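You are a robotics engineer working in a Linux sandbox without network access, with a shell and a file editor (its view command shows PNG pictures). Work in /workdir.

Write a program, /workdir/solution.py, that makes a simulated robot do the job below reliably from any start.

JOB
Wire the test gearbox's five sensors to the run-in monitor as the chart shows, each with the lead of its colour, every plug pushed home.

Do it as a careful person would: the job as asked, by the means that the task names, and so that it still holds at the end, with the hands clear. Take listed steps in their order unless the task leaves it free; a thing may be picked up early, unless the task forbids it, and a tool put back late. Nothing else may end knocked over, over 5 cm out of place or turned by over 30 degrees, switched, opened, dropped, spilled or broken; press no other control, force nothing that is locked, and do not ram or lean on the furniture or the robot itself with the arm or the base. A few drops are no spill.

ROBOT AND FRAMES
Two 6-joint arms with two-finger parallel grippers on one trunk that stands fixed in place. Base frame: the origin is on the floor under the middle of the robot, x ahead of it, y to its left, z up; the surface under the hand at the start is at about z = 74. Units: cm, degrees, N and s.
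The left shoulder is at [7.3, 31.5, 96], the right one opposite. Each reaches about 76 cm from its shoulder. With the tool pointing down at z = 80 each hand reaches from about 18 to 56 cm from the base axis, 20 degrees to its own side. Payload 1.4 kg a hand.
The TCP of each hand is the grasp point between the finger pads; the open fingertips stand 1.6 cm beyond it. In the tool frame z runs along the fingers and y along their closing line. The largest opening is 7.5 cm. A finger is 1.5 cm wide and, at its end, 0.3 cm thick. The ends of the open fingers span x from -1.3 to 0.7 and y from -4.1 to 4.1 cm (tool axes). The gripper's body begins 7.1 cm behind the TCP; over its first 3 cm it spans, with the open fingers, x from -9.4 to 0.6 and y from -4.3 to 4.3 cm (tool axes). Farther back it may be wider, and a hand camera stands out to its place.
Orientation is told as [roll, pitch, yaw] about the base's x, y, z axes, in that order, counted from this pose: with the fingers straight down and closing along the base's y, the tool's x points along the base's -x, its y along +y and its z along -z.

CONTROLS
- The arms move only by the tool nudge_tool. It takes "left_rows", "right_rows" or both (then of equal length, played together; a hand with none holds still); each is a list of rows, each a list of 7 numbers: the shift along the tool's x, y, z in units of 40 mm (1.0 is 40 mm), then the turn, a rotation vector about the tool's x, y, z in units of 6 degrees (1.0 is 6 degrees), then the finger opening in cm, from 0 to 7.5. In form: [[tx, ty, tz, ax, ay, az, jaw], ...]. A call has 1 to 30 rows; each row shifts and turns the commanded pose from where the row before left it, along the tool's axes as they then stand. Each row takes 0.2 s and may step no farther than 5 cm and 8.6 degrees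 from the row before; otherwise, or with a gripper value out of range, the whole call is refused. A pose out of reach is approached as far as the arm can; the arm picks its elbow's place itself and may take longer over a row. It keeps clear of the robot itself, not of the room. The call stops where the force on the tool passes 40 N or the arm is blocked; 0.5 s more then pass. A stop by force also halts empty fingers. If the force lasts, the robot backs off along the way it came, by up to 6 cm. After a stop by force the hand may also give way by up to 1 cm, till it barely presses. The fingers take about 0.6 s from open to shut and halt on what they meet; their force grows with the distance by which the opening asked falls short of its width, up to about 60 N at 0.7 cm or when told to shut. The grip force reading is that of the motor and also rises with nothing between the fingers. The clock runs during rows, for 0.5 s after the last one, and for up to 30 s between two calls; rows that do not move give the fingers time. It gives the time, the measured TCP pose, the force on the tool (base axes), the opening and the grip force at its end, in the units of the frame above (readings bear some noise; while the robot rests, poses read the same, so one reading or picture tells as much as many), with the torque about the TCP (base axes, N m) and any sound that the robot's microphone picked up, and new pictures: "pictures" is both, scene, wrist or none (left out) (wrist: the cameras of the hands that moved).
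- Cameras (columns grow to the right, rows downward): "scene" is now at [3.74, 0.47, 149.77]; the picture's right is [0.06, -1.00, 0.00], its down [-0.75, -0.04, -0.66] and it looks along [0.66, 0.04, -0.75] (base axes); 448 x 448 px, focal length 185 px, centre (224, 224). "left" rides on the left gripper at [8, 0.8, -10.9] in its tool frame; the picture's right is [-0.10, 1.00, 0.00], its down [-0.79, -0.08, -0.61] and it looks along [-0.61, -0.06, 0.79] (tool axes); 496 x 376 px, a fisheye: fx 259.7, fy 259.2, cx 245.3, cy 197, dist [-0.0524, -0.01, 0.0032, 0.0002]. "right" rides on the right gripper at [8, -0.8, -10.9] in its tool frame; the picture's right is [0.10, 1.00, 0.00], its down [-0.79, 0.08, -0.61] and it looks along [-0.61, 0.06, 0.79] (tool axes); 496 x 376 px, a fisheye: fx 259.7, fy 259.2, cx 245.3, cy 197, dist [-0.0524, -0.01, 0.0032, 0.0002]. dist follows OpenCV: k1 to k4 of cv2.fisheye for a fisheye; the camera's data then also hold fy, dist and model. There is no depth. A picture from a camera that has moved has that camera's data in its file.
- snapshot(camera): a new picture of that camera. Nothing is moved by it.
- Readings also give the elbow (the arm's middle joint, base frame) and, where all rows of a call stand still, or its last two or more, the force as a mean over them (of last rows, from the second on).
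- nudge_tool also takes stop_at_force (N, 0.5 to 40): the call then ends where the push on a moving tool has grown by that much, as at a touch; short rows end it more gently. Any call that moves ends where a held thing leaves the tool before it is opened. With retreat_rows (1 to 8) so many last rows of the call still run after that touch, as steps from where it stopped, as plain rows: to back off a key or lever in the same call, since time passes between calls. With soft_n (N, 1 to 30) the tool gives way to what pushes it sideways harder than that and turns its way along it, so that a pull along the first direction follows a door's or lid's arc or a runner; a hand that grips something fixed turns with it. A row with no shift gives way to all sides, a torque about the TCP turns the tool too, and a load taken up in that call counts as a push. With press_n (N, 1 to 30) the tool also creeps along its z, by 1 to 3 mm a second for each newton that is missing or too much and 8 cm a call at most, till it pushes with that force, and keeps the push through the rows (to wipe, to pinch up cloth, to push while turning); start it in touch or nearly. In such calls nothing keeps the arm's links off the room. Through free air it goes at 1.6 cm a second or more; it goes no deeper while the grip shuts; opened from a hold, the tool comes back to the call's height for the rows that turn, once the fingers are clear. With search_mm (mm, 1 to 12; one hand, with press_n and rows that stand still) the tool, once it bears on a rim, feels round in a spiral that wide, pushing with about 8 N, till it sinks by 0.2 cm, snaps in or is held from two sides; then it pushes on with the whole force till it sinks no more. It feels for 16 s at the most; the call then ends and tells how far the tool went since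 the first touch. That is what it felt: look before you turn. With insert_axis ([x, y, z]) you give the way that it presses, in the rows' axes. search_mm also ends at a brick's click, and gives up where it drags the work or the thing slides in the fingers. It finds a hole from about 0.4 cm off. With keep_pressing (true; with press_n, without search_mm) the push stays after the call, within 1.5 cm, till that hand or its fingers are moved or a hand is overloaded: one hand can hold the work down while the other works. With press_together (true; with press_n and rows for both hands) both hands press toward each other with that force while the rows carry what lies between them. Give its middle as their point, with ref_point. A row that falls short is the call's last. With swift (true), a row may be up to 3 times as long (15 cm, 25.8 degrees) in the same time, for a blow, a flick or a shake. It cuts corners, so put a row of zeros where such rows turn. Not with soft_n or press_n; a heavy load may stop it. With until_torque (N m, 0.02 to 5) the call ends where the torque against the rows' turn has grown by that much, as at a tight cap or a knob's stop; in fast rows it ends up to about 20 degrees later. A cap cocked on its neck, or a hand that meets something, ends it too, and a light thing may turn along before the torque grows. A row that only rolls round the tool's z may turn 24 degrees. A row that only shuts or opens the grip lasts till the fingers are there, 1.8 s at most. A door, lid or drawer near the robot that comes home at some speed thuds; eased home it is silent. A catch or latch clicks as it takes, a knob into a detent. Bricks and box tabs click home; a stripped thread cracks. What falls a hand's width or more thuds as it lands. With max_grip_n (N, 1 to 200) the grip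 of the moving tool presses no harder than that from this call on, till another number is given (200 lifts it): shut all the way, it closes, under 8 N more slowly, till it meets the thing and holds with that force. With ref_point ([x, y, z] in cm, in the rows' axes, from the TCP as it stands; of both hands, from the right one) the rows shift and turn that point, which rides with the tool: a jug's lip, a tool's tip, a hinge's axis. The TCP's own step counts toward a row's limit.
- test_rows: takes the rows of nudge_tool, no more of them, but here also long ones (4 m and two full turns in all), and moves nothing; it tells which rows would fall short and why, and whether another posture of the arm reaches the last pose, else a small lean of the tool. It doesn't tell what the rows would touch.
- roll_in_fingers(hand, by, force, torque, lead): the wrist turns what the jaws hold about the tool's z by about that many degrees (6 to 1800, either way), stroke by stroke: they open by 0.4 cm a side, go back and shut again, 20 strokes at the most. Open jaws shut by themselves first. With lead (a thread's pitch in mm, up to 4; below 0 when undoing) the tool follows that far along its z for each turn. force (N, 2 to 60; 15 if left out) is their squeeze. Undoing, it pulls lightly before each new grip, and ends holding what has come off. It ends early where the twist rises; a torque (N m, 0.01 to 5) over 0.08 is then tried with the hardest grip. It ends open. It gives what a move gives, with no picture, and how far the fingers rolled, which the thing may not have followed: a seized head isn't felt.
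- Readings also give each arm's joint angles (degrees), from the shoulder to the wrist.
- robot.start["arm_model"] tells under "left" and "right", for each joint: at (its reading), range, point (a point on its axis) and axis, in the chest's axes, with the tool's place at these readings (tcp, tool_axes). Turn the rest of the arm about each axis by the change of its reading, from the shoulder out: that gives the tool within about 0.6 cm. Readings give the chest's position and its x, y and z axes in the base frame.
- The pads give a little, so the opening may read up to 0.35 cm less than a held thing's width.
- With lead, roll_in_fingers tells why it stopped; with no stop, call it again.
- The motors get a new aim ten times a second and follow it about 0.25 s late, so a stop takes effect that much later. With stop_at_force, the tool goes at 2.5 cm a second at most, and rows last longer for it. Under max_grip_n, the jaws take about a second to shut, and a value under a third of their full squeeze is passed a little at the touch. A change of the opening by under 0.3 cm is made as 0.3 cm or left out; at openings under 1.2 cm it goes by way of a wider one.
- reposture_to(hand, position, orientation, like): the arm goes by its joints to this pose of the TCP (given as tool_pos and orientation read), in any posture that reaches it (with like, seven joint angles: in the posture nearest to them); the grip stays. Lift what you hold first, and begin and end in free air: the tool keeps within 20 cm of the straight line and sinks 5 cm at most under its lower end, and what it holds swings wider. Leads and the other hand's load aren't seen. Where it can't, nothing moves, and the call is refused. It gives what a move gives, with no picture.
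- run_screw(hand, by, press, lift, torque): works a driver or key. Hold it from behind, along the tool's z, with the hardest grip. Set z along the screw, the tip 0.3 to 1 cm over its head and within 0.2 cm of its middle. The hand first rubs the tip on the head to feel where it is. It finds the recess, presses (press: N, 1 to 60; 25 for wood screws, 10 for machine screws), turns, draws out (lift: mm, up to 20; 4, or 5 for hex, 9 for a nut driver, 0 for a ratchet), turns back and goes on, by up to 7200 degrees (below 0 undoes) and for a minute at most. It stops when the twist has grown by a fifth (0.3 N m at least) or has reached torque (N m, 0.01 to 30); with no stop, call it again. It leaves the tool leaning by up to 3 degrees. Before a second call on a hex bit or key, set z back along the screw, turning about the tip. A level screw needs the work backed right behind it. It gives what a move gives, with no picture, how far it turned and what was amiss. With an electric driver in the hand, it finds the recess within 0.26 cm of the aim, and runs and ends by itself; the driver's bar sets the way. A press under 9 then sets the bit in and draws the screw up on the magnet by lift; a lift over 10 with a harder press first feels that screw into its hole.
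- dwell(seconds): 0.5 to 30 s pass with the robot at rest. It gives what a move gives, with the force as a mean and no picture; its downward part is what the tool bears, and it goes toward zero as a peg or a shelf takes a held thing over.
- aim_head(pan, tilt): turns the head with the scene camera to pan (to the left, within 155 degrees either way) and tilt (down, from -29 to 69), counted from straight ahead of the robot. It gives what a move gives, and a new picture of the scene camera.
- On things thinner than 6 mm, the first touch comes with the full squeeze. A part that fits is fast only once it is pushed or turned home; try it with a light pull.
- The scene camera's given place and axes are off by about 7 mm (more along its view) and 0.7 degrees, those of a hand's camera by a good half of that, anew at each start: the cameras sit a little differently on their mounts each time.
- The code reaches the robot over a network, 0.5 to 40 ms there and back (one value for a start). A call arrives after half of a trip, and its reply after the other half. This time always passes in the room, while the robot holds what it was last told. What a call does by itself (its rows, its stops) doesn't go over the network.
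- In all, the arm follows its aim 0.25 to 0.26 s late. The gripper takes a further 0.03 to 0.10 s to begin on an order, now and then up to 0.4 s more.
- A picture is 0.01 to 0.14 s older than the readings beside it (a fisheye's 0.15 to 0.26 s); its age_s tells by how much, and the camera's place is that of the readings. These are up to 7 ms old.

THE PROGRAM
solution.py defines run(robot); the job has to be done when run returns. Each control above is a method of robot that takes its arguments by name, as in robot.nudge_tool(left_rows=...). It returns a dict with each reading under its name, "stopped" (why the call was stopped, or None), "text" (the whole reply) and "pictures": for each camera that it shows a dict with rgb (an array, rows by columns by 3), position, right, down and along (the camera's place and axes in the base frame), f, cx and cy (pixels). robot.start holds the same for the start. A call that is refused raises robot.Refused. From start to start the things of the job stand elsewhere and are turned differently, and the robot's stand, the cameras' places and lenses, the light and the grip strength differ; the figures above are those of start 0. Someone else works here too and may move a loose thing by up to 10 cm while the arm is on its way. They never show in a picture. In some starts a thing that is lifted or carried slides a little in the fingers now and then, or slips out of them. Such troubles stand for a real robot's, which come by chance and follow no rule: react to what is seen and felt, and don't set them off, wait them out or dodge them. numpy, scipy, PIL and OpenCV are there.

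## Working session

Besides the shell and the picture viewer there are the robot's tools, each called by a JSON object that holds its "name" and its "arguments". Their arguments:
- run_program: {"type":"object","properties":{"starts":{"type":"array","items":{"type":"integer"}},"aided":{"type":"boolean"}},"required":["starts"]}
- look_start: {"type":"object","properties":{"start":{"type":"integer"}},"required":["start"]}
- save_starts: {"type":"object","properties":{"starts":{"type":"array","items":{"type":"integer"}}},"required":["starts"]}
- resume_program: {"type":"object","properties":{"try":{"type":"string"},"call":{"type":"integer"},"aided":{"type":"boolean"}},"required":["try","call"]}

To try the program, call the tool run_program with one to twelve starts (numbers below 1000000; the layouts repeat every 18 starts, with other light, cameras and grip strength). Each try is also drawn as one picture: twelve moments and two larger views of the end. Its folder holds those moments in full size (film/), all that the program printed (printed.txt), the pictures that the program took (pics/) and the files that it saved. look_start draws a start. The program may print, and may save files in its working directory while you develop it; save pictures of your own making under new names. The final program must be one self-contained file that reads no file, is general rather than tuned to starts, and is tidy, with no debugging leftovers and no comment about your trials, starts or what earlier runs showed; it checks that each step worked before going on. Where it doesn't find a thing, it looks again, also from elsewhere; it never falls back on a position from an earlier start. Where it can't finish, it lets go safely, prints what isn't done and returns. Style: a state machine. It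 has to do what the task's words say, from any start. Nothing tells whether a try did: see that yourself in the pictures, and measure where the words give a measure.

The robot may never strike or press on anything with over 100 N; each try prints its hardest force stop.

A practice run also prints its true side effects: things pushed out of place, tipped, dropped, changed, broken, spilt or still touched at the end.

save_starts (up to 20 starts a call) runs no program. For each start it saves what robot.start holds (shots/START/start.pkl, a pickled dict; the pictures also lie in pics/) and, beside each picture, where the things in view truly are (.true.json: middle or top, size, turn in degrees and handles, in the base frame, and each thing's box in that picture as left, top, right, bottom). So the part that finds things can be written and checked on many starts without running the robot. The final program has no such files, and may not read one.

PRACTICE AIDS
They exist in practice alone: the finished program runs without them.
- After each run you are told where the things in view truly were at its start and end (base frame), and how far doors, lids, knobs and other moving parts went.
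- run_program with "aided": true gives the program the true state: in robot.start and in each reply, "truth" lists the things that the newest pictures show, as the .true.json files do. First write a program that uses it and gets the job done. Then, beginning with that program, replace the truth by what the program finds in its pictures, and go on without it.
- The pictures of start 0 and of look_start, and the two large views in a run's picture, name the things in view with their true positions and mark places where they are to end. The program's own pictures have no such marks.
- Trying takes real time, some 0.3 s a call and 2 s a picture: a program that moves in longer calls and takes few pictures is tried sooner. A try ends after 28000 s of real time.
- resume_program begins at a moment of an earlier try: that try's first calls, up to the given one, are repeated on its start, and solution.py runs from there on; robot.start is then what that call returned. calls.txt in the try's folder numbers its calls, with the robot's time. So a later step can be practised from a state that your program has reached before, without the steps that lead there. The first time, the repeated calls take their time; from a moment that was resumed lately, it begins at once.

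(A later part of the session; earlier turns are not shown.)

{"name": "run_program", "arguments": {"starts": [216,217,218,219,220,221,222,223,224,225,226,227], "aided": false}}

```text
start 216: the program ran to its end; ended at 1258 s after 531 calls; force stops 1, the hardest at 40 N; side effects: none; picture: runs/051_start216/film.png
truly, at the start (base frame, cm): yellow lead middle [55.6, -32.2, 74.3]; yellow plug middle [37.6, -28.8, 74.7], turned -81.0 degrees; yellow plug middle [38.4, -33.5, 74.7], turned -81.0 degrees; red lead middle [65.4, 47.9, 74.3]; red plug middle [47.8, 51.6, 74.7], turned -94.0 degrees; red plug middle [47.4, 46.8, 74.7], turned -94.0 degrees; blue lead middle [52.2, -49.5, 74.3]; blue plug middle [35.9, -41.8, 74.7], turned -108.0 degrees; blue plug middle [34.4, -46.4, 74.7], turned -108.0 degrees; green lead middle [52.2, 36.1, 74.3]; green plug middle [35.5, 40.1, 74.7], turned -109.0 degrees; green plug middle [33.9, 35.6, 74.7], turned -109.0 degrees; white lead middle [54.3, 56.7, 74.3]; white plug middle [36.5, 59.9, 74.7], turned -92.0 degrees; white plug middle [36.3, 55.1, 74.7], turned -92.0 degrees
truly, at the end (base frame, cm): yellow lead middle [39.0, 6.9, 76.7]; yellow plug middle [48.0, 27.8, 79.0], turned 91.0 degrees; yellow plug middle [48.0, -13.4, 79.0], turned 89.0 degrees; red lead middle [35.3, 7.0, 76.6]; red plug middle [48.0, -8.2, 79.0], turned -142.0 degrees; red plug middle [48.0, 22.6, 79.0], turned -90.0 degrees; blue lead middle [33.7, -1.2, 76.2]; blue plug middle [48.0, 17.2, 79.0], turned 90.0 degrees; blue plug middle [48.0, -18.6, 79.0], turned -90.0 degrees; green lead middle [30.9, 4.9, 76.2]; green plug middle [48.0, -3.0, 79.0], turned -90.0 degrees; green plug middle [48.0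, 11.6, 79.0], turned 90.0 degrees; white lead middle [34.6, -9.2, 76.4]; white plug middle [48.0, 6.0, 79.0], turned -90.0 degrees; white plug middle [48.0, -23.8, 79.0], turned 90.0 degrees
white, push: stopped in row 24 (left hand): the force on the tool passed its limit at 40 N (the readings are from after the stop); the commanded pose is now the measured one
All five leads are wired as the chart shows.

start 217: the program ran to its end; ended at 1276 s after 555 calls; force stops 2, the hardest at 46 N; side effects: none; picture: runs/051_start217/film.png
truly, at the start (base frame, cm): yellow lead middle [53.6, -40.5, 74.4]; yellow plug middle [38.2, -31.1, 74.7], turned -113.0 degrees; yellow plug middle [36.2, -35.6, 74.7], turned -110.0 degrees; red lead middle [59.6, 42.7, 74.4]; red plug middle [42.9, 50.0, 74.7], turned -108.0 degrees; red plug middle [42.0, 45.3, 74.7], turned -106.0 degrees; blue lead middle [65.0, -46.9, 74.3]; blue plug middle [47.2, -47.5, 74.7], turned -89.0 degrees; blue plug middle [47.6, -51.4, 74.7], turned -81.0 degrees; green lead middle [57.9, 34.9, 75.2]; green plug middle [42.4, 33.5, 74.7], turned -102.0 degrees; green plug middle [41.4, 28.8, 74.7], turned -103.0 degrees; white lead middle [51.8, 47.1, 74.3]; white plug middle [35.2, 54.1, 74.7], turned -105.0 degrees; white plug middle [33.9, 49.5, 74.7], turned -105.0 degrees
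truly, at the end (base frame, cm): yellow lead middle [35.7, 8.5, 76.8]; yellow plug middle [48.0, -13.4, 79.0], turned 90.0 degrees; yellow plug middle [48.0, 27.8, 79.0], turned 22.0 degrees; red lead middle [32.4, 7.6, 75.7]; red plug middle [48.0, -8.2, 79.0], turned 90.0 degrees; red plug middle [48.0, 22.6, 79.0], turned 90.0 degrees; blue lead middle [33.0, -0.9, 76.5]; blue plug middle [48.0, -18.6, 79.0], turned 143.0 degrees; blue plug middle [48.0, 17.2, 79.0], turned 89.0 degrees; green lead middle [34.2, -1.5, 76.5]; green plug middle [48.0, -3.0, 79.0], turned 90.0 degrees; green plug middle [48.0, 11.6, 79.0], turned -90.0 degrees; white lead middle [34.9, -8.5, 77.1]; white plug middle [48.0, 6.0, 79.0], turned -90.0 degrees; white plug middle [48.0, -23.8, 79.0], turned 89.0 degrees
green, take_plug: the fingers did not shut on the plug alone
yellow, push: stopped in row 14 (left hand): the arm was blocked; the commanded pose is now the measured one
white, push: stopped in row 23 (left hand): the force on the tool passed its limit at 40 N (the readings are from after the stop); the commanded pose is now the measured one
red, push: stopped in row 19 (left hand): the force on the tool passed its limit at 46 N (the readings are from after the stop); the commanded pose is now the measured one
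All five leads are wired as the chart shows.

start 218: the program ran to its end; ended at 1333 s after 576 calls; force stops 1, the hardest at 40 N; side effects: none; picture: runs/051_start218/film.png
truly, at the start (base frame, cm): yellow lead middle [47.7, -24.0, 80.4]; yellow plug middle [34.7, -20.5, 74.7], turned -89.0 degrees; yellow plug middle [34.8, -25.3, 74.7], turned -89.0 degrees; red lead middle [67.6, 47.7, 74.3]; red plug middle [51.0, 52.1, 74.8], turned -101.0 degrees; red plug middle [50.1, 47.4, 74.7], turned -101.0 degrees; blue lead middle [58.4, -34.7, 74.3]; blue plug middle [41.6, -41.3, 74.7], turned -61.0 degrees; blue plug middle [44.0, -45.5, 74.7], turned -61.0 degrees; green lead middle [53.7, 35.9, 74.3]; green plug middle [43.6, 30.8, 74.7], turned -113.0 degrees; green plug middle [41.7, 26.4, 74.7], turned -113.0 degrees; white lead middle [53.2, 54.2, 74.3]; white plug middle [38.3, 57.3, 74.7], turned -125.0 degrees; white plug middle [35.6, 53.4, 74.7], turned -125.0 degrees
truly, at the end (base frame, cm): yellow lead middle [35.9, 7.9, 76.3]; yellow plug middle [48.0, 27.8, 79.0], turned 59.0 degrees; yellow plug middle [48.0, -13.4, 79.0], turned 90.0 degrees; red lead middle [32.3, 7.4, 75.3]; red plug middle [48.0, -8.2, 79.0], turned 90.0 degrees; red plug middle [48.0, 22.6, 79.0], turned 90.0 degrees; blue lead middle [37.0, -0.4, 76.6]; blue plug middle [48.0, -18.6, 79.0], turned 90.0 degrees; blue plug middle [48.0, 17.2, 79.0], turned 90.0 degrees; green lead middle [40.7, 11.5, 77.2]; green plug middle [48.0, -3.0, 79.0], turned -90.0 degrees; green plug middle [48.0, 11.6, 79.0], turned -90.0 degrees; white lead middle [35.3, -9.8, 76.5]; white plug middle [48.0, -23.8, 79.0], turned -90.0 degrees; white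 plug middle [48.0, 6.0, 79.0], turned 90.0 degrees
green, check_seat: the plug is not in its socket
white, push: stopped in row 23 (left hand): the force on the tool passed its limit at 40 N (the readings are from after the stop); the commanded pose is now the measured one
All five leads are wired as the chart shows.

start 219: the program ran to its end; ended at 1226 s after 514 calls; force stops 0; side effects: none; picture: runs/051_start219/film.png
truly, at the start (base frame, cm): yellow lead middle [49.0, -31.2, 80.9]; yellow plug middle [35.9, -34.3, 74.7], turned -66.0 degrees; yellow plug middle [37.8, -38.7, 74.7], turned -66.0 degrees; red lead middle [53.1, 35.0, 74.4]; red plug middle [38.1, 44.3, 74.7], turned -115.0 degrees; red plug middle [35.4, 40.1, 74.7], turned -111.0 degrees; blue lead middle [56.3, -44.3, 74.3]; blue plug middle [38.6, -47.8, 74.7], turned -71.0 degrees; blue plug middle [40.1, -52.4, 74.7], turned -71.0 degrees; green lead middle [64.4, 36.9, 74.4]; green plug middle [46.4, 36.9, 74.8], turned -88.0 degrees; green plug middle [47.0, 32.2, 74.7], turned -86.0 degrees; white lead middle [64.8, 44.0, 74.4]; white plug middle [49.7, 52.5, 74.7], turned -110.0 degrees; white plug middle [46.6, 48.4, 74.7], turned -110.0 degrees
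truly, at the end (base frame, cm): yellow lead middle [35.3, 2.5, 76.4]; yellow plug middle [48.0, -18.4, 79.0], turned 94.0 degrees; yellow plug middle [48.0, 22.8, 79.0], turned 90.0 degrees; red lead middle [36.4, 4.0, 76.5]; red plug middle [48.0, -13.2, 79.0], turned -90.0 degrees; red plug middle [48.0, 17.6, 79.0], turned -90.0 degrees; blue lead middle [34.6, -7.0, 76.0]; blue plug middle [48.0, -23.6, 79.0], turned -90.0 degrees; blue plug middle [48.0, 12.2, 79.0], turned -88.0 degrees; green lead middle [36.1, 0.9, 76.7]; green plug middle [48.0, 6.6, 79.0], turned 90.0 degrees; green plug middle [48.0, -8.0, 79.0], turned 63.0 degrees; white lead middle [33.0, -15.5, 75.9]; white plug middle [48.0, 1.0, 79.0], turned 90.0 degrees; white plug middle [48.0, -28.8, 79.0], turned -90.0 degrees
white, take_plug: the plug cannot be gripped as it lies
All five leads are wired as the chart shows.

start 220: the program ran to its end; ended at 1180 s after 496 calls; force stops 0; side effects: none; picture: runs/051_start220/film.png
truly, at the start (base frame, cm): yellow lead middle [57.2, -25.5, 74.3]; yellow plug middle [39.0, -27.1, 74.7], turned -61.0 degrees; yellow plug middle [41.4, -31.3, 74.7], turned -61.0 degrees; red lead middle [62.3, 51.5, 74.3]; red plug middle [44.6, 54.8, 74.7], turned -93.0 degrees; red plug middle [44.3, 50.0, 74.7], turned -93.0 degrees; blue lead middle [56.7, -42.1, 74.3]; blue plug middle [38.7, -42.7, 74.7], turned -80.0 degrees; blue plug middle [39.5, -47.4, 74.7], turned -80.0 degrees; green lead middle [57.4, 42.3, 74.3]; green plug middle [39.9, 44.5, 74.7], turned -97.0 degrees; green plug middle [39.3, 39.8, 74.7], turned -97.0 degrees; white lead middle [53.9, 60.7, 74.3]; white plug middle [36.1, 63.6, 74.7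], turned -92.0 degrees; white plug middle [35.9, 58.8, 74.7], turned -92.0 degrees
truly, at the end (base frame, cm): yellow lead middle [39.1, 11.2, 76.2]; yellow plug middle [48.0, -8.4, 79.0], turned -150.0 degrees; yellow plug middle [48.0, 32.8, 79.0], turned -90.0 degrees; red lead middle [32.5, 12.3, 76.6]; red plug middle [48.0, -3.2, 79.0], turned -90.0 degrees; red plug middle [48.0, 27.6, 79.0], turned 90.0 degrees; blue lead middle [33.2, 4.2, 76.3]; blue plug middle [48.0, 22.2, 79.0], turned -90.0 degrees; blue plug middle [48.0, -13.6, 79.0], turned -32.0 degrees; green lead middle [31.0, 9.8, 75.9]; green plug middle [48.0, 2.0, 79.0], turned -90.0 degrees; green plug middle [48.0, 16.6, 79.0], turned 90.0 degrees; white lead middle [34.5, -4.0, 77.2]; white plug middle [48.0, 11.0, 79.0], turned -90.0 degrees; white plug middle [48.0, -18.8, 79.0], turned 90.0 degrees
All five leads are wired as the chart shows.

start 221: the program ran to its end; ended at 1239 s after 533 calls; force stops 1, the hardest at 40 N; side effects: none; picture: runs/051_start221/film.png
truly, at the start (base frame, cm): yellow lead middle [49.9, -25.3, 81.1]; yellow plug middle [36.6, -24.0, 74.7], turned -84.0 degrees; yellow plug middle [37.2, -28.7, 74.7], turned -84.0 degrees; red lead middle [58.9, 47.5, 74.3]; red plug middle [40.9, 48.4, 74.7], turned -86.0 degrees; red plug middle [41.3, 43.6, 74.7], turned -86.0 degrees; blue lead middle [61.3, -41.9, 74.3]; blue plug middle [43.3, -43.3, 74.7], turned -78.0 degrees; blue plug middle [44.4, -48.0, 74.7], turned -78.0 degrees; green lead middle [48.7, 33.3, 74.3]; green plug middle [38.1, 29.1, 74.7], turned -120.0 degrees; green plug middle [35.7, 24.9, 74.7], turned -120.0 degrees; white lead middle [57.9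, 56.2, 74.3]; white plug middle [40.0, 58.8, 74.7], turned -91.0 degrees; white plug middle [40.0, 54.0, 74.7], turned -91.0 degrees
truly, at the end (base frame, cm): yellow lead middle [35.7, 6.2, 76.0]; yellow plug middle [48.0, 27.8, 79.0], turned 108.0 degrees; yellow plug middle [48.0, -13.4, 79.0], turned 90.0 degrees; red lead middle [32.5, 7.1, 76.3]; red plug middle [48.0, -8.2, 79.0], turned -90.0 degrees; red plug middle [48.0, 22.6, 79.0], turned 90.0 degrees; blue lead middle [33.2, 0.0, 76.1]; blue plug middle [48.0, 17.2, 79.0], turned -90.0 degrees; blue plug middle [48.0, -18.6, 79.0], turned -90.0 degrees; green lead middle [41.0, 2.4, 76.6]; green plug middle [48.0, -3.0, 79.0], turned -89.0 degrees; green plug middle [48.0, 11.6, 79.0], turned -90.0 degrees; white lead middle [34.7, -8.8, 77.0]; white plug middle [48.0, 6.0, 79.0], turned 164.0 degrees; white plug middle [48.0, -23.8, 79.0], turned -74.0 degrees
white, push: stopped in row 25 (left hand): the force on the tool passed its limit at 40 N (the readings are from after the stop); the commanded pose is now the measured one
All five leads are wired as the chart shows.

start 222: the program ran to its end; ended at 1257 s after 522 calls; force stops 1, the hardest at 40 N; side effects: none; picture: runs/051_start222/film.png
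truly, at the start (base frame, cm): yellow lead middle [49.3, -33.5, 74.3]; yellow plug middle [35.8, -21.6, 74.7], turned -124.0 degrees; yellow plug middle [33.1, -25.6, 74.7], turned -124.0 degrees; red lead middle [63.5, 52.0, 74.4]; red plug middle [46.2, 48.9, 74.7], turned -66.0 degrees; red plug middle [46.6, 45.5, 74.7], turned -76.0 degrees; blue lead middle [62.5, -33.7, 74.3]; blue plug middle [47.8, -42.9, 74.7], turned -59.0 degrees; blue plug middle [50.3, -47.0, 74.7], turned -59.0 degrees; green lead middle [55.3, 35.6, 74.3]; green plug middle [40.3, 35.5, 74.7], turned -116.0 degrees; green plug middle [38.2, 31.2, 74.7], turned -116.0 degrees; white lead middle [52.4, 49.5, 74.3]; white plug middle [34.4, 51.4, 74.7], turned -87.0 degrees; white plug middle [34.6, 46.6, 74.7], turned -88.0 degrees
truly, at the end (base frame, cm): yellow lead middle [37.0, 7.4, 76.1]; yellow plug middle [48.0, -13.4, 79.0], turned -90.0 degrees; yellow plug middle [48.0, 27.8, 79.0], turned -90.0 degrees; red lead middle [34.1, 9.3, 78.4]; red plug middle [48.0, 22.6, 79.0], turned -87.0 degrees; red plug middle [48.0, -8.2, 79.0], turned 76.0 degrees; blue lead middle [33.0, -1.1, 76.2]; blue plug middle [48.0, -18.6, 79.0], turned 50.0 degrees; blue plug middle [48.0, 17.2, 79.0], turned 90.0 degrees; green lead middle [36.6, 7.7, 76.8]; green plug middle [48.0, -3.0, 79.0], turned -90.0 degrees; green plug middle [48.0, 11.6, 79.0], turned 90.0 degrees; white lead middle [35.0, -9.0, 76.8]; white plug middle [48.0, 6.0, 79.0], turned 154.0 degrees; white plug middle [48.0, -23.8, 79.0], turned 75.0 degrees
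white, push: stopped in row 23 (left hand): the force on the tool passed its limit at 40 N (the readings are from after the stop); the commanded pose is now the measured one
All five leads are wired as the chart shows.

start 223: the program ran to its end; ended at 1255 s after 524 calls; force stops 1, the hardest at 40 N; side effects: none; picture: runs/051_start223/film.png
truly, at the start (base frame, cm): yellow lead middle [59.7, -31.7, 74.4]; yellow plug middle [41.5, -31.0, 74.7], turned -73.0 degrees; yellow plug middle [42.9, -35.6, 74.7], turned -73.0 degrees; red lead middle [54.2, 52.8, 74.3]; red plug middle [36.3, 50.2, 74.7], turned -74.0 degrees; red plug middle [37.6, 45.6, 74.7], turned -74.0 degrees; blue lead middle [54.6, -36.6, 74.3]; blue plug middle [39.0, -45.7, 74.7], turned -52.0 degrees; blue plug middle [42.0, -49.5, 74.7], turned -52.0 degrees; green lead middle [53.1, 35.9, 74.8]; green plug middle [35.8, 38.3, 74.7], turned -97.0 degrees; green plug middle [35.2, 33.5, 74.7], turned -97.0 degrees; white lead middle [65.5, 41.5, 74.3]; white plug middle [48.4, 47.3, 74.8], turned -101.0 degrees; white plug middle [47.4, 42.6, 74.7], turned -101.0 degrees
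truly, at the end (base frame, cm): yellow lead middle [40.4, 5.9, 76.1]; yellow plug middle [48.0, -13.4, 79.0], turned -118.0 degrees; yellow plug middle [48.0, 27.8, 79.0], turned -90.0 degrees; red lead middle [35.7, 7.0, 76.7]; red plug middle [48.0, 22.6, 79.0], turned 150.0 degrees; red plug middle [48.0, -8.2, 79.0], turned -90.0 degrees; blue lead middle [36.5, -0.6, 76.6]; blue plug middle [48.0, -18.6, 79.0], turned -90.0 degrees; blue plug middle [48.0, 17.2, 79.0], turned -90.0 degrees; green lead middle [30.9, 4.5, 76.4]; green plug middle [48.0, -3.0, 79.0], turned -90.0 degrees; green plug middle [48.0, 11.6, 79.0], turned 90.0 degrees; white lead middle [34.5, -9.0, 76.5]; white plug middle [48.0, 6.0, 79.0], turned -90.0 degrees; white plug middle [48.0, -23.8, 79.0], turned 90.0 degrees
white, push: stopped in row 16 (left hand): the force on the tool passed its limit at 40 N (the readings are from after the stop); the commanded pose is now the measured one
All five leads are wired as the chart shows.

start 224: the program ran to its end; ended at 1231 s after 522 calls; force stops 1, the hardest at 40 N; side effects: none; picture: runs/051_start224/film.png
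truly, at the start (base frame, cm): yellow lead middle [50.4, -30.2, 74.3]; yellow plug middle [33.1, -26.7, 74.7], turned -64.0 degrees; yellow plug middle [35.3, -31.0, 74.7], turned -64.0 degrees; red lead middle [66.3, 48.5, 74.4]; red plug middle [48.6, 50.6, 74.7], turned -88.0 degrees; red plug middle [48.8, 45.8, 74.7], turned -88.0 degrees; blue lead middle [51.0, -46.9, 74.3]; blue plug middle [35.3, -38.0, 74.7], turned -112.0 degrees; blue plug middle [33.5, -42.5, 74.7], turned -112.0 degrees; green lead middle [57.4, 40.6, 74.3]; green plug middle [39.5, 39.1, 74.7], turned -78.0 degrees; green plug middle [40.5, 34.4, 74.7], turned -78.0 degrees; white lead middle [53.7, 53.8, 74.3]; white plug middle [38.0, 55.0, 74.7], turned -114.0 degrees; white plug middle [36.0, 50.6, 74.7], turned -114.0 degrees
truly, at the end (base frame, cm): yellow lead middle [39.1, 6.7, 76.8]; yellow plug middle [48.0, 27.8, 79.0], turned 91.0 degrees; yellow plug middle [48.0, -13.4, 79.0], turned 90.0 degrees; red lead middle [32.3, 7.2, 76.0]; red plug middle [48.0, 22.6, 79.0], turned -90.0 degrees; red plug middle [48.0, -8.2, 79.0], turned 90.0 degrees; blue lead middle [33.0, -0.5, 77.1]; blue plug middle [48.0, 17.2, 79.0], turned -90.0 degrees; blue plug middle [48.0, -18.6, 79.0], turned -90.0 degrees; green lead middle [31.0, 3.7, 75.3]; green plug middle [48.0, -3.0, 79.0], turned -90.0 degrees; green plug middle [48.0, 11.6, 79.0], turned 90.0 degrees; white lead middle [34.6, -9.0, 76.6]; white plug middle [48.0, 6.0, 79.0], turned -90.0 degrees; white plug middle [48.0, -23.8, 79.0], turned 79.0 degrees
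white, push: stopped in row 17 (left hand): the force on the tool passed its limit at 40 N (the readings are from after the stop); the commanded pose is now the measured one
All five leads are wired as the chart shows.

start 225: the program ran to its end; ended at 1647 s after 724 calls; force stops 2, the hardest at 40 N; side effects: none; picture: runs/051_start225/film.png
truly, at the start (base frame, cm): yellow lead middle [60.3, -34.1, 74.3]; yellow plug middle [43.2, -31.2, 74.7], turned -56.0 degrees; yellow plug middle [46.0, -33.9, 74.7], turned -61.0 degrees; red lead middle [64.2, 37.6, 74.3]; red plug middle [49.9, 48.5, 74.7], turned -119.0 degrees; red plug middle [47.5, 44.4, 74.7], turned -120.0 degrees; blue lead middle [58.9, -43.7, 74.3]; blue plug middle [40.9, -43.6, 74.7], turned -83.0 degrees; blue plug middle [41.5, -48.4, 74.7], turned -83.0 degrees; green lead middle [58.5, 33.2, 75.0]; green plug middle [42.2, 34.1, 74.7], turned -105.0 degrees; green plug middle [40.9, 29.5, 74.7], turned -105.0 degrees; white lead middle [56.1, 45.5, 74.4]; white plug middle [42.4, 57.2, 74.7], turned -124.0 degrees; white plug middle [39.7, 53.2, 74.7], turned -122.0 degrees
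truly, at the end (base frame, cm): yellow lead middle [39.4, 7.1, 77.9]; yellow plug middle [48.0, -13.4, 79.0], turned -170.0 degrees; yellow plug middle [48.0, 27.8, 79.0], turned -90.0 degrees; red lead middle [32.4, 6.6, 76.2]; red plug middle [48.0, 22.6, 79.0], turned -50.0 degrees; red plug middle [48.0, -8.2, 79.0], turned -90.0 degrees; blue lead middle [33.2, -0.6, 76.2]; blue plug middle [48.0, 17.2, 79.0], turned -90.0 degrees; blue plug middle [48.0, -18.6, 79.0], turned -90.0 degrees; green lead middle [38.1, 8.9, 79.3]; green plug middle [48.0, -3.0, 79.0], turned -90.0 degrees; green plug middle [48.0, 11.6, 79.0], turned 90.0 degrees; white lead middle [34.7, -8.6, 77.3]; white plug middle [48.0, 6.0, 79.0], turned -90.0 degrees; white plug middle [48.0, -23.8, 79.0], turned 90.0 degrees
yellow, check_seat: the plug is not in its socket
blue, push: stopped in row 12 (right hand): the force on the tool passed its limit at 40 N (the readings are from after the stop); the commanded pose is now the measured one
blue, aim: the plug slipped out
white, push: stopped in row 24 (left hand): the force on the tool passed its limit at 40 N (the readings are from after the stop); the commanded pose is now the measured one
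All five leads are wired as the chart shows.

start 226: the program ran to its end; ended at 1343 s after 598 calls; force stops 1, the hardest at 40 N; side effects: none; picture: runs/051_start226/film.png
truly, at the start (base frame, cm): yellow lead middle [58.0, -28.0, 74.7]; yellow plug middle [42.4, -22.8, 74.7], turned -77.0 degrees; yellow plug middle [43.5, -27.5, 74.7], turned -77.0 degrees; red lead middle [63.1, 52.7, 74.4]; red plug middle [45.3, 55.9, 74.7], turned -98.0 degrees; red plug middle [45.3, 51.0, 74.7], turned -91.0 degrees; blue lead middle [57.9, -33.3, 74.5]; blue plug middle [41.3, -40.3, 74.7], turned -59.0 degrees; blue plug middle [43.7, -44.4, 74.7], turned -60.0 degrees; green lead middle [56.0, 42.2, 74.3]; green plug middle [41.2, 38.5, 74.7], turned -96.0 degrees; green plug middle [41.7, 33.1, 74.7], turned -92.0 degrees; white lead middle [54.3, 55.9, 74.3]; white plug middle [36.6, 59.8, 74.7], turned -94.0 degrees; white plug middle [36.4, 54.9, 74.7], turned -94.0 degrees
truly, at the end (base frame, cm): yellow lead middle [35.6, 11.5, 76.3]; yellow plug middle [48.0, 32.8, 79.0], turned -90.0 degrees; yellow plug middle [48.0, -8.4, 79.0], turned -90.0 degrees; red lead middle [32.8, 13.7, 76.3]; red plug middle [48.0, -3.2, 79.0], turned -90.0 degrees; red plug middle [48.0, 27.6, 79.0], turned 95.0 degrees; blue lead middle [38.6, 0.9, 78.0]; blue plug middle [48.0, 22.2, 79.0], turned 91.0 degrees; blue plug middle [48.0, -13.6, 79.0], turned 130.0 degrees; green lead middle [33.5, 8.6, 76.0]; green plug middle [48.0, 16.6, 79.0], turned -90.0 degrees; green plug middle [48.0, 2.0, 79.0], turned 90.0 degrees; white lead middle [34.7, -4.1, 76.4]; white plug middle [48.0, 11.0, 79.0], turned -90.0 degrees; white plug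 middle [47.8, -18.8, 79.0], turned 90.0 degrees
green, push: stopped in row 18 (left hand): the force on the tool passed its limit at 40 N (the readings are from after the stop); the commanded pose is now the measured one
yellow, take_plug: a pose is out of reach
yellow, aim: the pin does not find its hole
red, push: stopped in row 14 (left hand): the arm was blocked; the commanded pose is now the measured one
All five leads are wired as the chart shows.

start 227: the program ran to its end; ended at 1224 s after 523 calls; force stops 1, the hardest at 40 N; side effects: none; picture: runs/051_start227/film.png
truly, at the start (base frame, cm): yellow lead middle [56.5, -35.5, 74.3]; yellow plug middle [38.5, -33.7, 74.7], turned -88.0 degrees; yellow plug middle [38.7, -38.5, 74.7], turned -88.0 degrees; red lead middle [50.9, 46.9, 74.3]; red plug middle [33.7, 51.1, 74.7], turned -96.0 degrees; red plug middle [32.6, 46.3, 74.7], turned -95.0 degrees; blue lead middle [56.7, -52.9, 74.3]; blue plug middle [40.6, -44.8, 74.7], turned -109.0 degrees; blue plug middle [39.1, -49.3, 74.7], turned -109.0 degrees; green lead middle [51.2, 36.2, 74.3]; green plug middle [33.6, 36.0, 74.7], turned -90.0 degrees; green plug middle [33.6, 31.2, 74.7], turned -90.0 degrees; white lead middle [65.1, 50.1, 74.3]; white plug middle [48.3, 57.7, 74.7], turned -109.0 degrees; white plug middle [48.2, 54.4, 74.7], turned -109.0 degrees
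truly, at the end (base frame, cm): yellow lead middle [35.2, 7.7, 76.3]; yellow plug middle [48.0, 27.8, 79.0], turned 158.0 degrees; yellow plug middle [48.0, -13.4, 79.0], turned -90.0 degrees; red lead middle [32.5, 7.3, 76.5]; red plug middle [48.0, -8.2, 79.0], turned -90.0 degrees; red plug middle [48.0, 22.6, 79.0], turned 90.0 degrees; blue lead middle [36.1, -0.6, 77.8]; blue plug middle [48.0, -18.6, 79.0], turned 90.0 degrees; blue plug middle [48.0, 17.2, 79.0], turned 90.0 degrees; green lead middle [31.0, 4.0, 75.0]; green plug middle [48.0, -3.0, 79.0], turned 155.0 degrees; green plug middle [48.0, 11.6, 79.0], turned 90.0 degrees; white lead middle [34.5, -8.7, 77.0]; white plug middle [48.0, 6.0, 79.0], turned -90.0 degrees; white plug middle [48.0, -23.8, 79.0], turned 90.0 degrees
white, push: stopped in row 24 (left hand): the force on the tool passed its limit at 40 N (the readings are from after the stop); the commanded pose is now the measured one
All five leads are wired as the chart shows.
```

View /workdir/runs/051_start226/film.png

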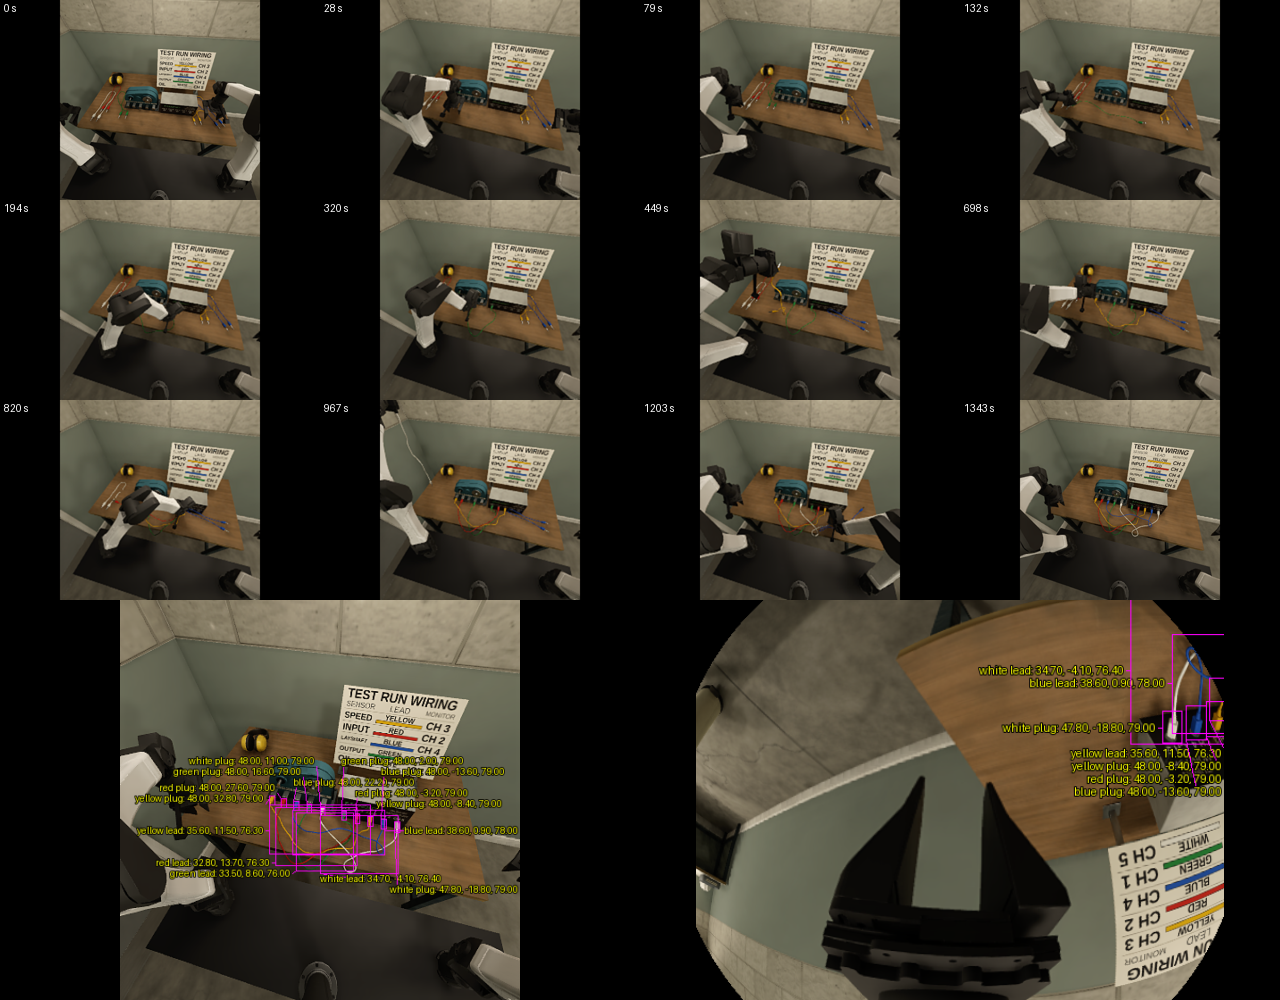

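```bash
cd /workdir; ls runs/051_start226 runs/051_start226/film; ls runs/051_start226/pics | wc -l; grep -n -i "snap\b\|pop\|thud\|heard" runs/051_start226/calls.txt | cut -c1-220 | head -40; head -5 runs/051_start226/calls.txt | cut -c1-300; cat cl.py vw.py
```

```text
runs/051_start226:
calls.txt
film
film.png
pics
printed.txt
solution.py

runs/051_start226/film:
00_0s.png
01_28s.png
02_79s.png
03_132s.png
04_194s.png
05_320s.png
06_449s.png
07_698s.png
08_820s.png
09_967s.png
10_1203s.png
11_1343s.png
226
1 1.1 s reposture_to
2 2.2 s reposture_to
3 3.4 s aim_head
4 4.6 s aim_head
5 7.8 s nudge_tool
import sys; sys.path[:0]=['/workdir']
from dev import *
run=sys.argv[1]; L={e[0]:e for e in read_log('/workdir/runs/'+run)}
for a in sys.argv[2:]:
    lo,hi=(a.split('-')*2)[:2]
    for n in range(int(lo),int(hi)+1):
        _,name,kw,r=L[n]
        if name=='snapshot': continue
        if isinstance(r,str): print(n,name,r); continue
        h='left' if 'left_rows' in kw or kw.get('hand')=='left' else 'right' if 'right_rows' in kw or kw.get('hand')=='right' else h
        rows=kw.get(h+'_rows',[])
        print(n,name,h,len(rows),'rows',r[h+'_tool_pos'],r[h+'_orientation'],'F',r[h+'_contact_force'],'w',r[h+'_gripper_width'],'g',r[h+'_grasp_force'],r.get('heard') or '',(r['stopped'] or '')[:60], np.round(r[h+'_joint angles']))
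import sys; sys.path[:0]=['/workdir']
from core import *
from dev import *
def views(run):
    out=[]
    with open(f'/workdir/runs/{run}/views.pkl','rb') as f:
        while True:
            try: out.append(pickle.load(f))
            except Exception: return out
_L={}
def get(run,n):
    if run not in _L: _L.clear(); _L[run]=({e[0]:e for e in read_log('/workdir/runs/'+run)},{v['n']:v for v in views(run)})
    L,V=_L[run]; m=V[n]; r=unpack(L[n][3]); v=View(r['pictures'][m['hand']],m['pose']); return v,m,r.get('truth')
def full(run,n,gamma=.8,flip=True):
    v,m,t=get(run,n); im=(255*(v.rgb/255.)**gamma).astype(np.uint8)
    im=np.ascontiguousarray(im[::-1,::-1,::-1] if flip else im[:,:,::-1]); cv2.putText(im,f"{run} {n} {m['hand']} {m['colour']}",(3,14),0,.5,(0,255,255)); return im
if __name__=='__main__':
    from plot import sheet
    ims=[]
    for a in sys.argv[1:]:
        if '_' in a: run=a
        else: ims.append(full(run,int(a)))
    sheet(ims,3)
```

```bash
cd /workdir; ls runs/051_start226/pics | tr '\n' ' ' | cut -c1-3000; echo; cat runs/051_start226/printed.txt; cat $(ls runs/051_start226/pics/*.json | tail -1); echo; cat /tmp/wrapper.py; cat exp/drive.py | head -120
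```

```text
000_left.json 000_left.png 000_right.json 000_right.png 000_scene.json 000_scene.png 003_scene.json 003_scene.png 004_scene.json 004_scene.png 007_left.json 007_left.png 011_left.json 011_left.png 015_left.json 015_left.png 018_left.json 018_left.png 022_left.json 022_left.png 026_left.json 026_left.png 029_left.json 029_left.png 033_left.json 033_left.png 038_right.json 038_right.png 041_right.json 041_right.png 045_right.json 045_right.png 049_right.json 049_right.png 052_right.json 052_right.png 056_right.json 056_right.png 059_right.json 059_right.png 063_right.json 063_right.png 067_right.json 067_right.png 073_left.json 073_left.png 077_left.json 077_left.png 080_left.json 080_left.png 100_left.json 100_left.png 103_left.json 103_left.png 107_left.json 107_left.png 110_left.json 110_left.png 128_left.json 128_left.png 132_left.json 132_left.png 147_left.json 147_left.png 152_right.json 152_right.png 168_right.json 168_right.png 172_left.json 172_left.png 176_left.json 176_left.png 179_left.json 179_left.png 187_left.json 187_left.png 201_left.json 201_left.png 205_right.json 205_right.png 208_right.json 208_right.png 211_right.json 211_right.png 227_right.json 227_right.png 232_left.json 232_left.png 235_left.json 235_left.png 238_left.json 238_left.png 252_left.json 252_left.png 264_left.json 264_left.png 267_left.json 267_left.png 270_left.json 270_left.png 274_left.json 274_left.png 280_left.json 280_left.png 283_left.json 283_left.png 286_left.json 286_left.png 297_left.json 297_left.png 300_left.json 300_left.png 303_left.json 303_left.png 306_left.json 306_left.png 316_left.json 316_left.png 324_left.json 324_left.png 336_left.json 336_left.png 340_left.json 340_left.png 354_left.json 354_left.png 357_left.json 357_left.png 360_left.json 360_left.png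 368_left.json 368_left.png 380_left.json 380_left.png 383_left.json 383_left.png 386_left.json 386_left.png 389_left.json 389_left.png 404_left.json 404_left.png 407_left.json 407_left.png 410_left.json 410_left.png 423_left.json 423_left.png 436_left.json 436_left.png 439_left.json 439_left.png 442_left.json 442_left.png 445_left.json 445_left.png 453_left.json 453_left.png 469_left.json 469_left.png 472_left.json 472_left.png 475_left.json 475_left.png 478_left.json 478_left.png 493_left.json 493_left.png 496_left.json 496_left.png 499_left.json 499_left.png 513_left.json 513_left.png 524_left.json 524_left.png 527_left.json 527_left.png 531_left.json 531_left.png 534_left.json 534_left.png 544_left.json 544_left.png 557_left.json 557_left.png 562_right.json 562_right.png 565_right.json 565_right.png 568_right.json 568_right.png 581_right.json 581_right.png 593_right.json 593_right.png 596_right.json 596_right.png 599_right.json 599_right.png 602_right.json 602_right.png 612_right.json 612_right.png 623_right.json 623_right.png 626_right.json 626_right.png 629_right.json 629_right.png 632_right.json 632_right.png 635_right.json 635_right.png 638_right.json 638_right.png 642_left.json 64

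green, push: stopped in row 18 (left hand): the force on the tool passed its limit at 40 N (the readings are from after the stop); the commanded pose is now the measured one
yellow, take_plug: a pose is out of reach
yellow, aim: the pin does not find its hole
red, push: stopped in row 14 (left hand): the arm was blocked; the commanded pose is now the measured one
All five leads are wired as the chart shows.
{"position": [30.69, 34.09, 90.1], "right": [0.1132, 0.989, 0.095], "down": [0.1664, -0.1132, 0.9795], "along": [0.9796, -0.0951, -0.1774], "f": 259.7, "cx": 245.3, "cy": 197.0, "fy": 259.2, "dist": [-0.0524, -0.01, 0.0032, 0.0002], "model": "fisheye", "age_s": 0.18}
import sys; sys.path[:0]=['/workdir','/workdir/exp']
from drive import drive
def run(robot): drive(robot,limit=1200)
from core import *
import core
from dev import *
def fmt(o):
    if isinstance(o,np.ndarray) and o.shape==(4,4): return f'<{o[0,3]:.1f},{o[1,3]:.1f},{o[2,3]:.2f},{heading_of(o):.0f}>'
    if isinstance(o,dict): return '{'+' '.join(f'{k}:{fmt(v)}' for k,v in o.items() if not(isinstance(v,list) and not v))+'}'
    if isinstance(o,(list,tuple)): return '['+','.join(fmt(v) for v in o)+']'
    if isinstance(o,(float,np.floating)): return f'{o:.2f}'
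    return str(o)
FILM=os.path.exists('/workdir/FILM')
LOG=[None,None,None]
def log(self,*w):
    r=self.robot; s=f'{r.n} '+' '.join(fmt(x) for x in w)
    if FILM and w[0] in('laid','set down','hung'): r.snapshot(camera='scene')
    if r.truth and self.colour and w[0] in ('laid','set down','seat','held','low','hung'):
        s+='  T '+' '.join(f"{t['centre']}/{t['yaw']-90:.0f}/{t.get('tilt')}" for t in plugs(r,self.colour))
    print(s,file=LOG[0],flush=True)
Job.log=log
look=Arm.look
def spy(self):
    v=look(self); j=LOG[2]
    try: stand=j.bench.stand
    except Exception: stand=None
    pickle.dump(dict(n=self.robot.n,hand=self.hand,pose=v.pose,tool=self.tool(),stand=stand,state=j.state,colour=j.colour,filled=dict(j.bench.filled),held=getattr(j,'held',None),socket=j.socket,caller=sys._getframe(1).f_code.co_name),LOG[1]); LOG[1].flush()
    return v
Arm.look=spy
def drive(robot,ck=None,until=None,limit=1500,setup=None):
    import builtins,traceback
    cv2.setNumThreads(1)
    LOG[0]=open('dev.txt','w'); LOG[1]=open('views.pkl','wb')
    def both(*a,**k):
        builtins.print(r.n,*[str(x)[:110] for x in a],**k); builtins.print(r.n,'!!',*a,file=LOG[0],flush=True)
    core.print=both
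    if ck: r=Tap(robot,int(os.path.basename(ck)[:4])); job=load('/workdir/runs/'+ck,r)
    else: r=Tap(robot); job=Job(r)
    LOG[2]=job
    if setup: setup(job)
    t0=time.time()
    while job.state and not (until and until(job)) and r.n<limit and not os.path.exists('/workdir/STOP'):
        for a in job.arms: a.reply={k:v for k,v in a.reply.items() if k not in('pictures','truth')}
        save(r,job,job.state)
        try: job.step()
        except Exception:
            both(traceback.format_exc()[-100:]); builtins.print(traceback.format_exc(),file=LOG[0],flush=True); break
    both('END',job.state,len(job.bench.filled),job.efforts,r.n,'calls',int(time.time()-t0),'s',int(time.process_time()),'cpu')
```

```bash
cd /workdir; sed -n '395,598p' runs/051_start226/calls.txt | awk '{printf "%s|%s|%s  ", $1,$2,substr($4,1,4)} END{print ""}'; cat ev15.py ev16.py ev17.py | head -120
```

```text
395|863.1|dwel  396|863.1|snap  397|864.7|nudg  398|865.9|nudg  399|871.2|nudg  400|873.4|nudg  401|875.5|nudg  402|876.5|dwel  403|876.5|snap  404|878.6|nudg  405|880.6|nudg  406|883.5|nudg  407|888.6|nudg  408|894.0|nudg  409|899.5|nudg  410|905.3|nudg  411|911.3|nudg  412|917.2|nudg  413|920.4|nudg  414|921.5|nudg  415|923.7|nudg  416|924.4|repo  417|925.4|dwel  418|925.5|snap  419|929.3|nudg  420|930.4|dwel  421|930.4|snap  422|934.6|nudg  423|935.6|dwel  424|935.6|snap  425|938.3|nudg  426|939.3|dwel  427|939.3|snap  428|940.9|nudg  429|942.0|nudg  430|946.1|nudg  431|948.6|nudg  432|952.2|nudg  433|966.7|dwel  434|972.3|nudg  435|978.9|nudg  436|980.4|nudg  437|981.5|nudg  438|983.3|nudg  439|987.5|nudg  440|988.5|dwel  441|988.5|snap  442|992.0|nudg  443|993.0|dwel  444|993.0|snap  445|995.2|nudg  446|996.2|dwel  447|996.3|snap  448|998.1|nudg  449|999.2|nudg  450|1003.9|nudg  451|1007.0|nudg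  452|1013.6|nudg  453|1014.3|nudg  454|1028.8|dwel  455|1034.0|nudg  456|1038.4|nudg  457|1040.5|nudg  458|1042.7|nudg  459|1043.7|dwel  460|1043.7|snap  461|1045.8|nudg  462|1047.7|nudg  463|1050.6|nudg  464|1056.4|nudg  465|1062.1|nudg  466|1068.5|nudg  467|1070.4|nudg  468|1071.5|nudg  469|1073.5|nudg  470|1074.5|dwel  471|1074.5|snap  472|1078.0|nudg  473|1079.0|dwel  474|1079.0|snap  475|1083.0|nudg  476|1084.0|dwel  477|1084.0|snap  478|1086.2|nudg  479|1087.2|dwel  480|1087.2|snap  481|1089.2|nudg  482|1090.4|nudg  483|1091.5|nudg  484|1092.6|nudg  485|1099.3|nudg  486|1100.0|nudg  487|1102.3|nudg  488|1104.5|nudg  489|1105.5|dwel  490|1105.5|snap  491|1107.7|nudg  492|1109.7|nudg  493|1112.6|nudg  494|1118.8|nudg  495|1125.1|nudg  496|1131.4|nudg  497|1138.0|nudg  498|1139.9|nudg  499|1141.0|nudg  500|1143.2|nudg  501|1144.2|dwel  502|1144.2|snap  503|1149.4|nudg  504|1150.1|repo  505|1152.3|nudg  506|1153.3|dwel  507|1153.3|snap  508|1159.1|nudg  509|1160.1|dwel  510|1160.1|snap  511|1162.4|nudg  512|1163.4|dwel  513|1163.4|snap  514|1165.0|nudg  515|1166.2|nudg  516|1171.9|nudg  517|1174.8|nudg  518|1179.0|nudg  519|1193.5|dwel  520|1198.8|nudg  521|1203.0|nudg  522|1205.2|nudg  523|1207.3|nudg  524|1208.3|dwel  525|1208.3|snap  526|1210.4|nudg  527|1212.3|nudg  528|1215.3|nudg  529|1220.8|nudg  530|1226.8|nudg  531|1232.7|nudg  532|1239.1|nudg  533|1241.0|nudg  534|1242.1|nudg  535|1244.3|nudg  536|1245.3|dwel  537|1245.3|snap  538|1248.4|nudg  539|1249.4|dwel  540|1249.5|snap  541|1253.3|nudg  542|1254.3|dwel  543|1254.3|snap  544|1256.4|nudg  545|1257.4|dwel  546|1257.4|snap  547|1259.8|nudg  548|1261.0|nudg  549|1262.1|nudg  550|1268.9|nudg  551|1270.8|nudg  552|1273.2|nudg  553|1275.3|nudg  554|1276.3|dwel  555|1276.3|snap  556|1278.4|nudg  557|1280.3|nudg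  558|1283.3|nudg  559|1289.0|nudg  560|1294.5|nudg  561|1300.7|nudg  562|1302.6|nudg  563|1303.8|nudg  564|1305.7|nudg  565|1306.7|dwel  566|1306.7|snap  567|1310.3|nudg  568|1311.3|dwel  569|1311.3|snap  570|1312.9|nudg  571|1313.9|dwel  572|1313.9|snap  573|1315.4|nudg  574|1316.5|dwel  575|1316.5|snap  576|1318.0|nudg  577|1319.1|dwel  578|1319.1|snap  579|1320.6|nudg  580|1321.6|dwel  581|1321.6|snap  582|1325.5|nudg  583|1328.5|nudg  584|1329.5|dwel  585|1329.5|snap  586|1331.1|nudg  587|1332.1|dwel  588|1332.1|snap  589|1333.7|nudg  590|1334.7|dwel  591|1334.7|snap  592|1336.2|nudg  593|1337.2|dwel  594|1337.3|snap  595|1338.8|nudg  596|1339.8|dwel  597|1339.9|snap  598|1342.6|nudg  
import sys,glob,re
from collections import Counter
# sequence of actions per lead
for pre in sys.argv[1:]:
  C=Counter()
  for run in sorted(glob.glob('runs/%s_start*'%pre)):
    seq={}; col=None; last=''
    for l in open(run+'/dev.txt'):
        w=l.split()
        if w[1]=='lead': col=w[2]; seq.setdefault(col,'')
        if col is None: continue
        if w[1]=='hover': arm=w[-1][0]; top=w[-2].startswith('5')
        if w[1]=='gripped': seq[col]+=' '+arm+('T' if top else 'F' if w[3]=='True' else 'R'); last='g'
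        if w[1]=='spot': seq[col]+=('h' if last=='g' else ' Uh'); last='h'
        if w[1]=='placing': seq[col]+='p' if w[2]!='None' else 'q'; last='p'
        if w[1]=='at' and last!='i': seq[col]+='i'; last='i'
        if w[1]=='!!' and w[2]!='END' and 'push:' not in l and len(w)>4 and w[2] not in('All','Not'): seq[col]+='!'
    for c,s in seq.items():
        if len(s.split())>4 or 'p' in s or '-v' in sys.argv: print(run[5:],c,s)
        C[len(s.split())]+=1
  print(sorted(C.items()))
import sys,glob; sys.path[:0]=['/workdir']
from dev import *
# displacement of other loose leads in each lift
for pre in sys.argv[1:]:
  N=0
  for run in sorted(glob.glob(f'runs/{pre}_start*')):
    T={}
    for n,name,kw,r in read_log(run):
        if isinstance(r,dict) and r.get('truth'): T[n]={c:[np.array(t['centre']) for t in r['truth'] if t['name']==c+' plug'] for c in('yellow','red','blue','green','white')}
    col=None
    for l in open(run+'/dev.txt'):
        w=l.split()
        if w[1]=='lead': col=w[2]
        if w[1]=='gripped': fw=w[3][0]
        if w[1]=='spot': n0=int(w[0])
        if w[1]=='laid':
            n1=int(w[0]); N+=1
            a,b=T.get(n0),T.get(n1)
            if not a or not b: continue
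            for c in a:
                if c==col or len(a[c])<2 or len(b[c])<2: continue
                d=max(np.linalg.norm(p-q) for p,q in zip(a[c],b[c]))
                if d>6: print(run[5:],n0,col,fw,'moves',c,round(d),[p.round().tolist() for p in a[c]],'->',[p.round().tolist() for p in b[c]])
  print(pre,N,'lifts')
import glob,re,sys,collections
import numpy as np
tab=collections.defaultdict(list)
for f in sorted(glob.glob('runs/04[3-9]_*/dev.txt')+glob.glob('runs/05*_*/dev.txt')):
    st=int(re.search(r'start(\d+)',f)[1]); L=open(f).read().split('\n'); cur=[]; 
    if not any(' chart ' in l for l in L): continue
    res=collections.defaultdict(list)
    for l in L:
        w=l.split()
        if len(w)<3: continue
        if w[1]=='pushed': cur.append((float(w[2]),'snap' in l))
        if w[1]=='!!' and 'push: stopped' in l: cur.append((99,False))
        if w[1]=='drawn': 
            if cur and cur[-1][0]>=25: cur.append((0,False))
            else: cur=[]
        if w[1]=='seat' and cur:
            s=[a for a,b in cur if b]
            res[int(w[2])].append(f'{s[0]:.0f}' if s else ('S' if cur[-1][0]==99 else 'x'))
            cur=[]
    print(f'{st%18:2d} {f[5:-8]:14s}',' '.join(f"{'/'.join(res[k]):>7s}" for k in range(10)))
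```

```bash
cd /workdir; python - <<'E'
import cv2, numpy as np, glob
d='runs/051_start226/pics/'
print([f[len(d):] for f in sorted(glob.glob(d+'*.png'))][-22:])
ims=[]
for n in ('544_left','557_left','581_right','593_right','623_right','626_right'):
    im=cv2.imread(d+n+'.png')[::-1,::-1].copy(); im=(255*(im/255.)**.8).astype(np.uint8); cv2.putText(im,n,(3,14),0,.5,(0,255,255)); ims.append(im)
cv2.imwrite('v/m.png',np.vstack([np.hstack(ims[:3]),np.hstack(ims[3:])]))
E
grep -h "pushed\|seat " runs/050_start60/dev.txt | head -40
```

```text
['544_left.png', '557_left.png', '562_right.png', '565_right.png', '568_right.png', '581_right.png', '593_right.png', '596_right.png', '599_right.png', '602_right.png', '612_right.png', '623_right.png', '626_right.png', '629_right.png', '632_right.png', '635_right.png', '638_right.png', '642_left.png', '645_left.png', '648_left.png', '652_left.png', '655_left.png']
104 pushed 12.00 -1.65 [-0.32 -0.03] [-1.3  2.3 -2.3] 
105 pushed 15.00 -1.07 [-0.32 -0.01] [-2.8  3.5 -1.1] 
106 pushed 17.00 -0.33 [-0.2   0.04] [-2.8  4.  -0.7] snap
107 pushed 19.50 -0.13 [0.   0.06] [-5.4  3.9  0.7] snap
112 seat 5 [4,3,2,6,7,8] 0.01 0.94 1.00  T [48.0, -3.0, 79.0]/-180/90 [43.6, 16.4, 74.7]/-6/90
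133 pushed 12.00 -1.74 [-0.28 -0.08] [-2.   2.1 -2.3] 
134 pushed 15.00 -1.28 [-0.15  0.04] [-2.7  1.9 -2.1] 
135 pushed 17.00 -0.55 [-0.24  0.12] [-1.1  2.5 -4. ] 
136 pushed 19.00 -0.21 [-0.17  0.09] [-4.5  2.1  0. ] snap
137 pushed 21.50 -0.17 [-0.1  0.1] [-4.8  3.3  0.5] snap
142 seat 3 [4,2,6,1,0] 0.02 0.89 0.99  T [48.0, -3.0, 79.0]/-180/90 [48.0, 11.6, 79.0]/0/90
190 pushed 12.00 -1.94 [-0.24  0.01] [-2.9  4.8 -1.7] 
191 pushed 15.00 -0.95 [-0.36  0.1 ] [-4.1  6.  -2.4] snap
192 pushed 17.50 -0.56 [-0.05  0.14] [-5.5  7.2 -0.5] snap
197 seat 7 [6,8,4,9] -0.09 0.98 1.00  T [48.0, -13.4, 79.0]/-180/91 [37.6, 36.2, 74.8]/-115/91
219 pushed 12.00 -1.54 [-0.08  0.16] [ 3.9  0.1 -7.8] 
220 pushed 15.00 -1.06 [-0.12  0.21] [ 4.9  1.1 -7.4] 
221 pushed 17.00 -0.22 [-0.17  0.25] [ 3.6 -0.8 -6. ] snap
222 pushed 19.50 -0.19 [-0.15  0.21] [-7.2  0.2 -0.1] snap
227 seat 0 [1,2] 0.12 0.76 0.97  T [48.0, -13.4, 79.0]/-180/90 [48.0, 27.8, 79.0]/-180/89
276 pushed 12.00 -1.99 [-0.15 -0.09] [-3.2  2.8 -1.3] 
277 pushed 15.00 -1.61 [-0.2   0.01] [-2.4  2.2 -0.7] 
278 pushed 17.00 -1.25 [-0.36  0.02] [-4.5  2.8 -0.9] 
279 pushed 19.00 -0.40 [-0.31  0.1 ] [-2.5  2.6 -2.6] snap
280 pushed 21.50 -0.27 [-0.14  0.05] [-7.   2.8  1. ] snap
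285 seat 4 [2,1,6] 0.12 0.83 0.93  T [48.0, 6.0, 79.0]/-180/90 [35.3, 55.1, 74.7]/81/90
307 pushed 12.00 -1.27 [-0.18  0.11] [-4.1  4.6 -0.8] 
308 pushed 15.00 -0.67 [-0.12  0.11] [-6.6  5.1 -0.4] 
314 seat 9 [6,8] -0.33 0.84 0.88  T [48.0, 6.0, 79.0]/-180/90 [47.6, -23.8, 79.0]/0/90
319 seat 9 [6,8] -0.37 0.99 0.97  T [48.0, 6.0, 79.0]/-180/90 [47.6, -23.8, 79.0]/0/90
325 pushed 12.00 0.21 [-0.01  0.26] [-6.2 -1.4  0.8] snap
326 pushed 14.50 0.21 [-0.07  0.25] [-6.1 -1.3  0.4] snap
331 seat 9 [6,8] -0.06 0.95 0.95  T [48.0, 6.0, 79.0]/-180/90 [48.0, -23.8, 79.0]/0/90
377 pushed 12.00 -1.93 [-0.07  0.03] [-6.   4.6  0.9] 
378 pushed 15.00 -1.17 [-0.1   0.16] [-4.6  4.1  0.2] 
379 pushed 17.00 -0.60 [-0.06  0.17] [-5.9  3.9 -0.2] snap
380 pushed 19.50 -0.49 [0.09 0.21] [-7.1  5.8  1.2] snap
385 seat 6 [8] 0.02 0.94 1.00  T [48.0, -8.2, 79.0]/0/90
405 pushed 12.00 -1.72 [-0.03  0.2 ] [  3.    0.3 -10.7] 
406 pushed 15.00 -1.45 [-0.09  0.17] [-1.4  1.1 -6.9] 
```

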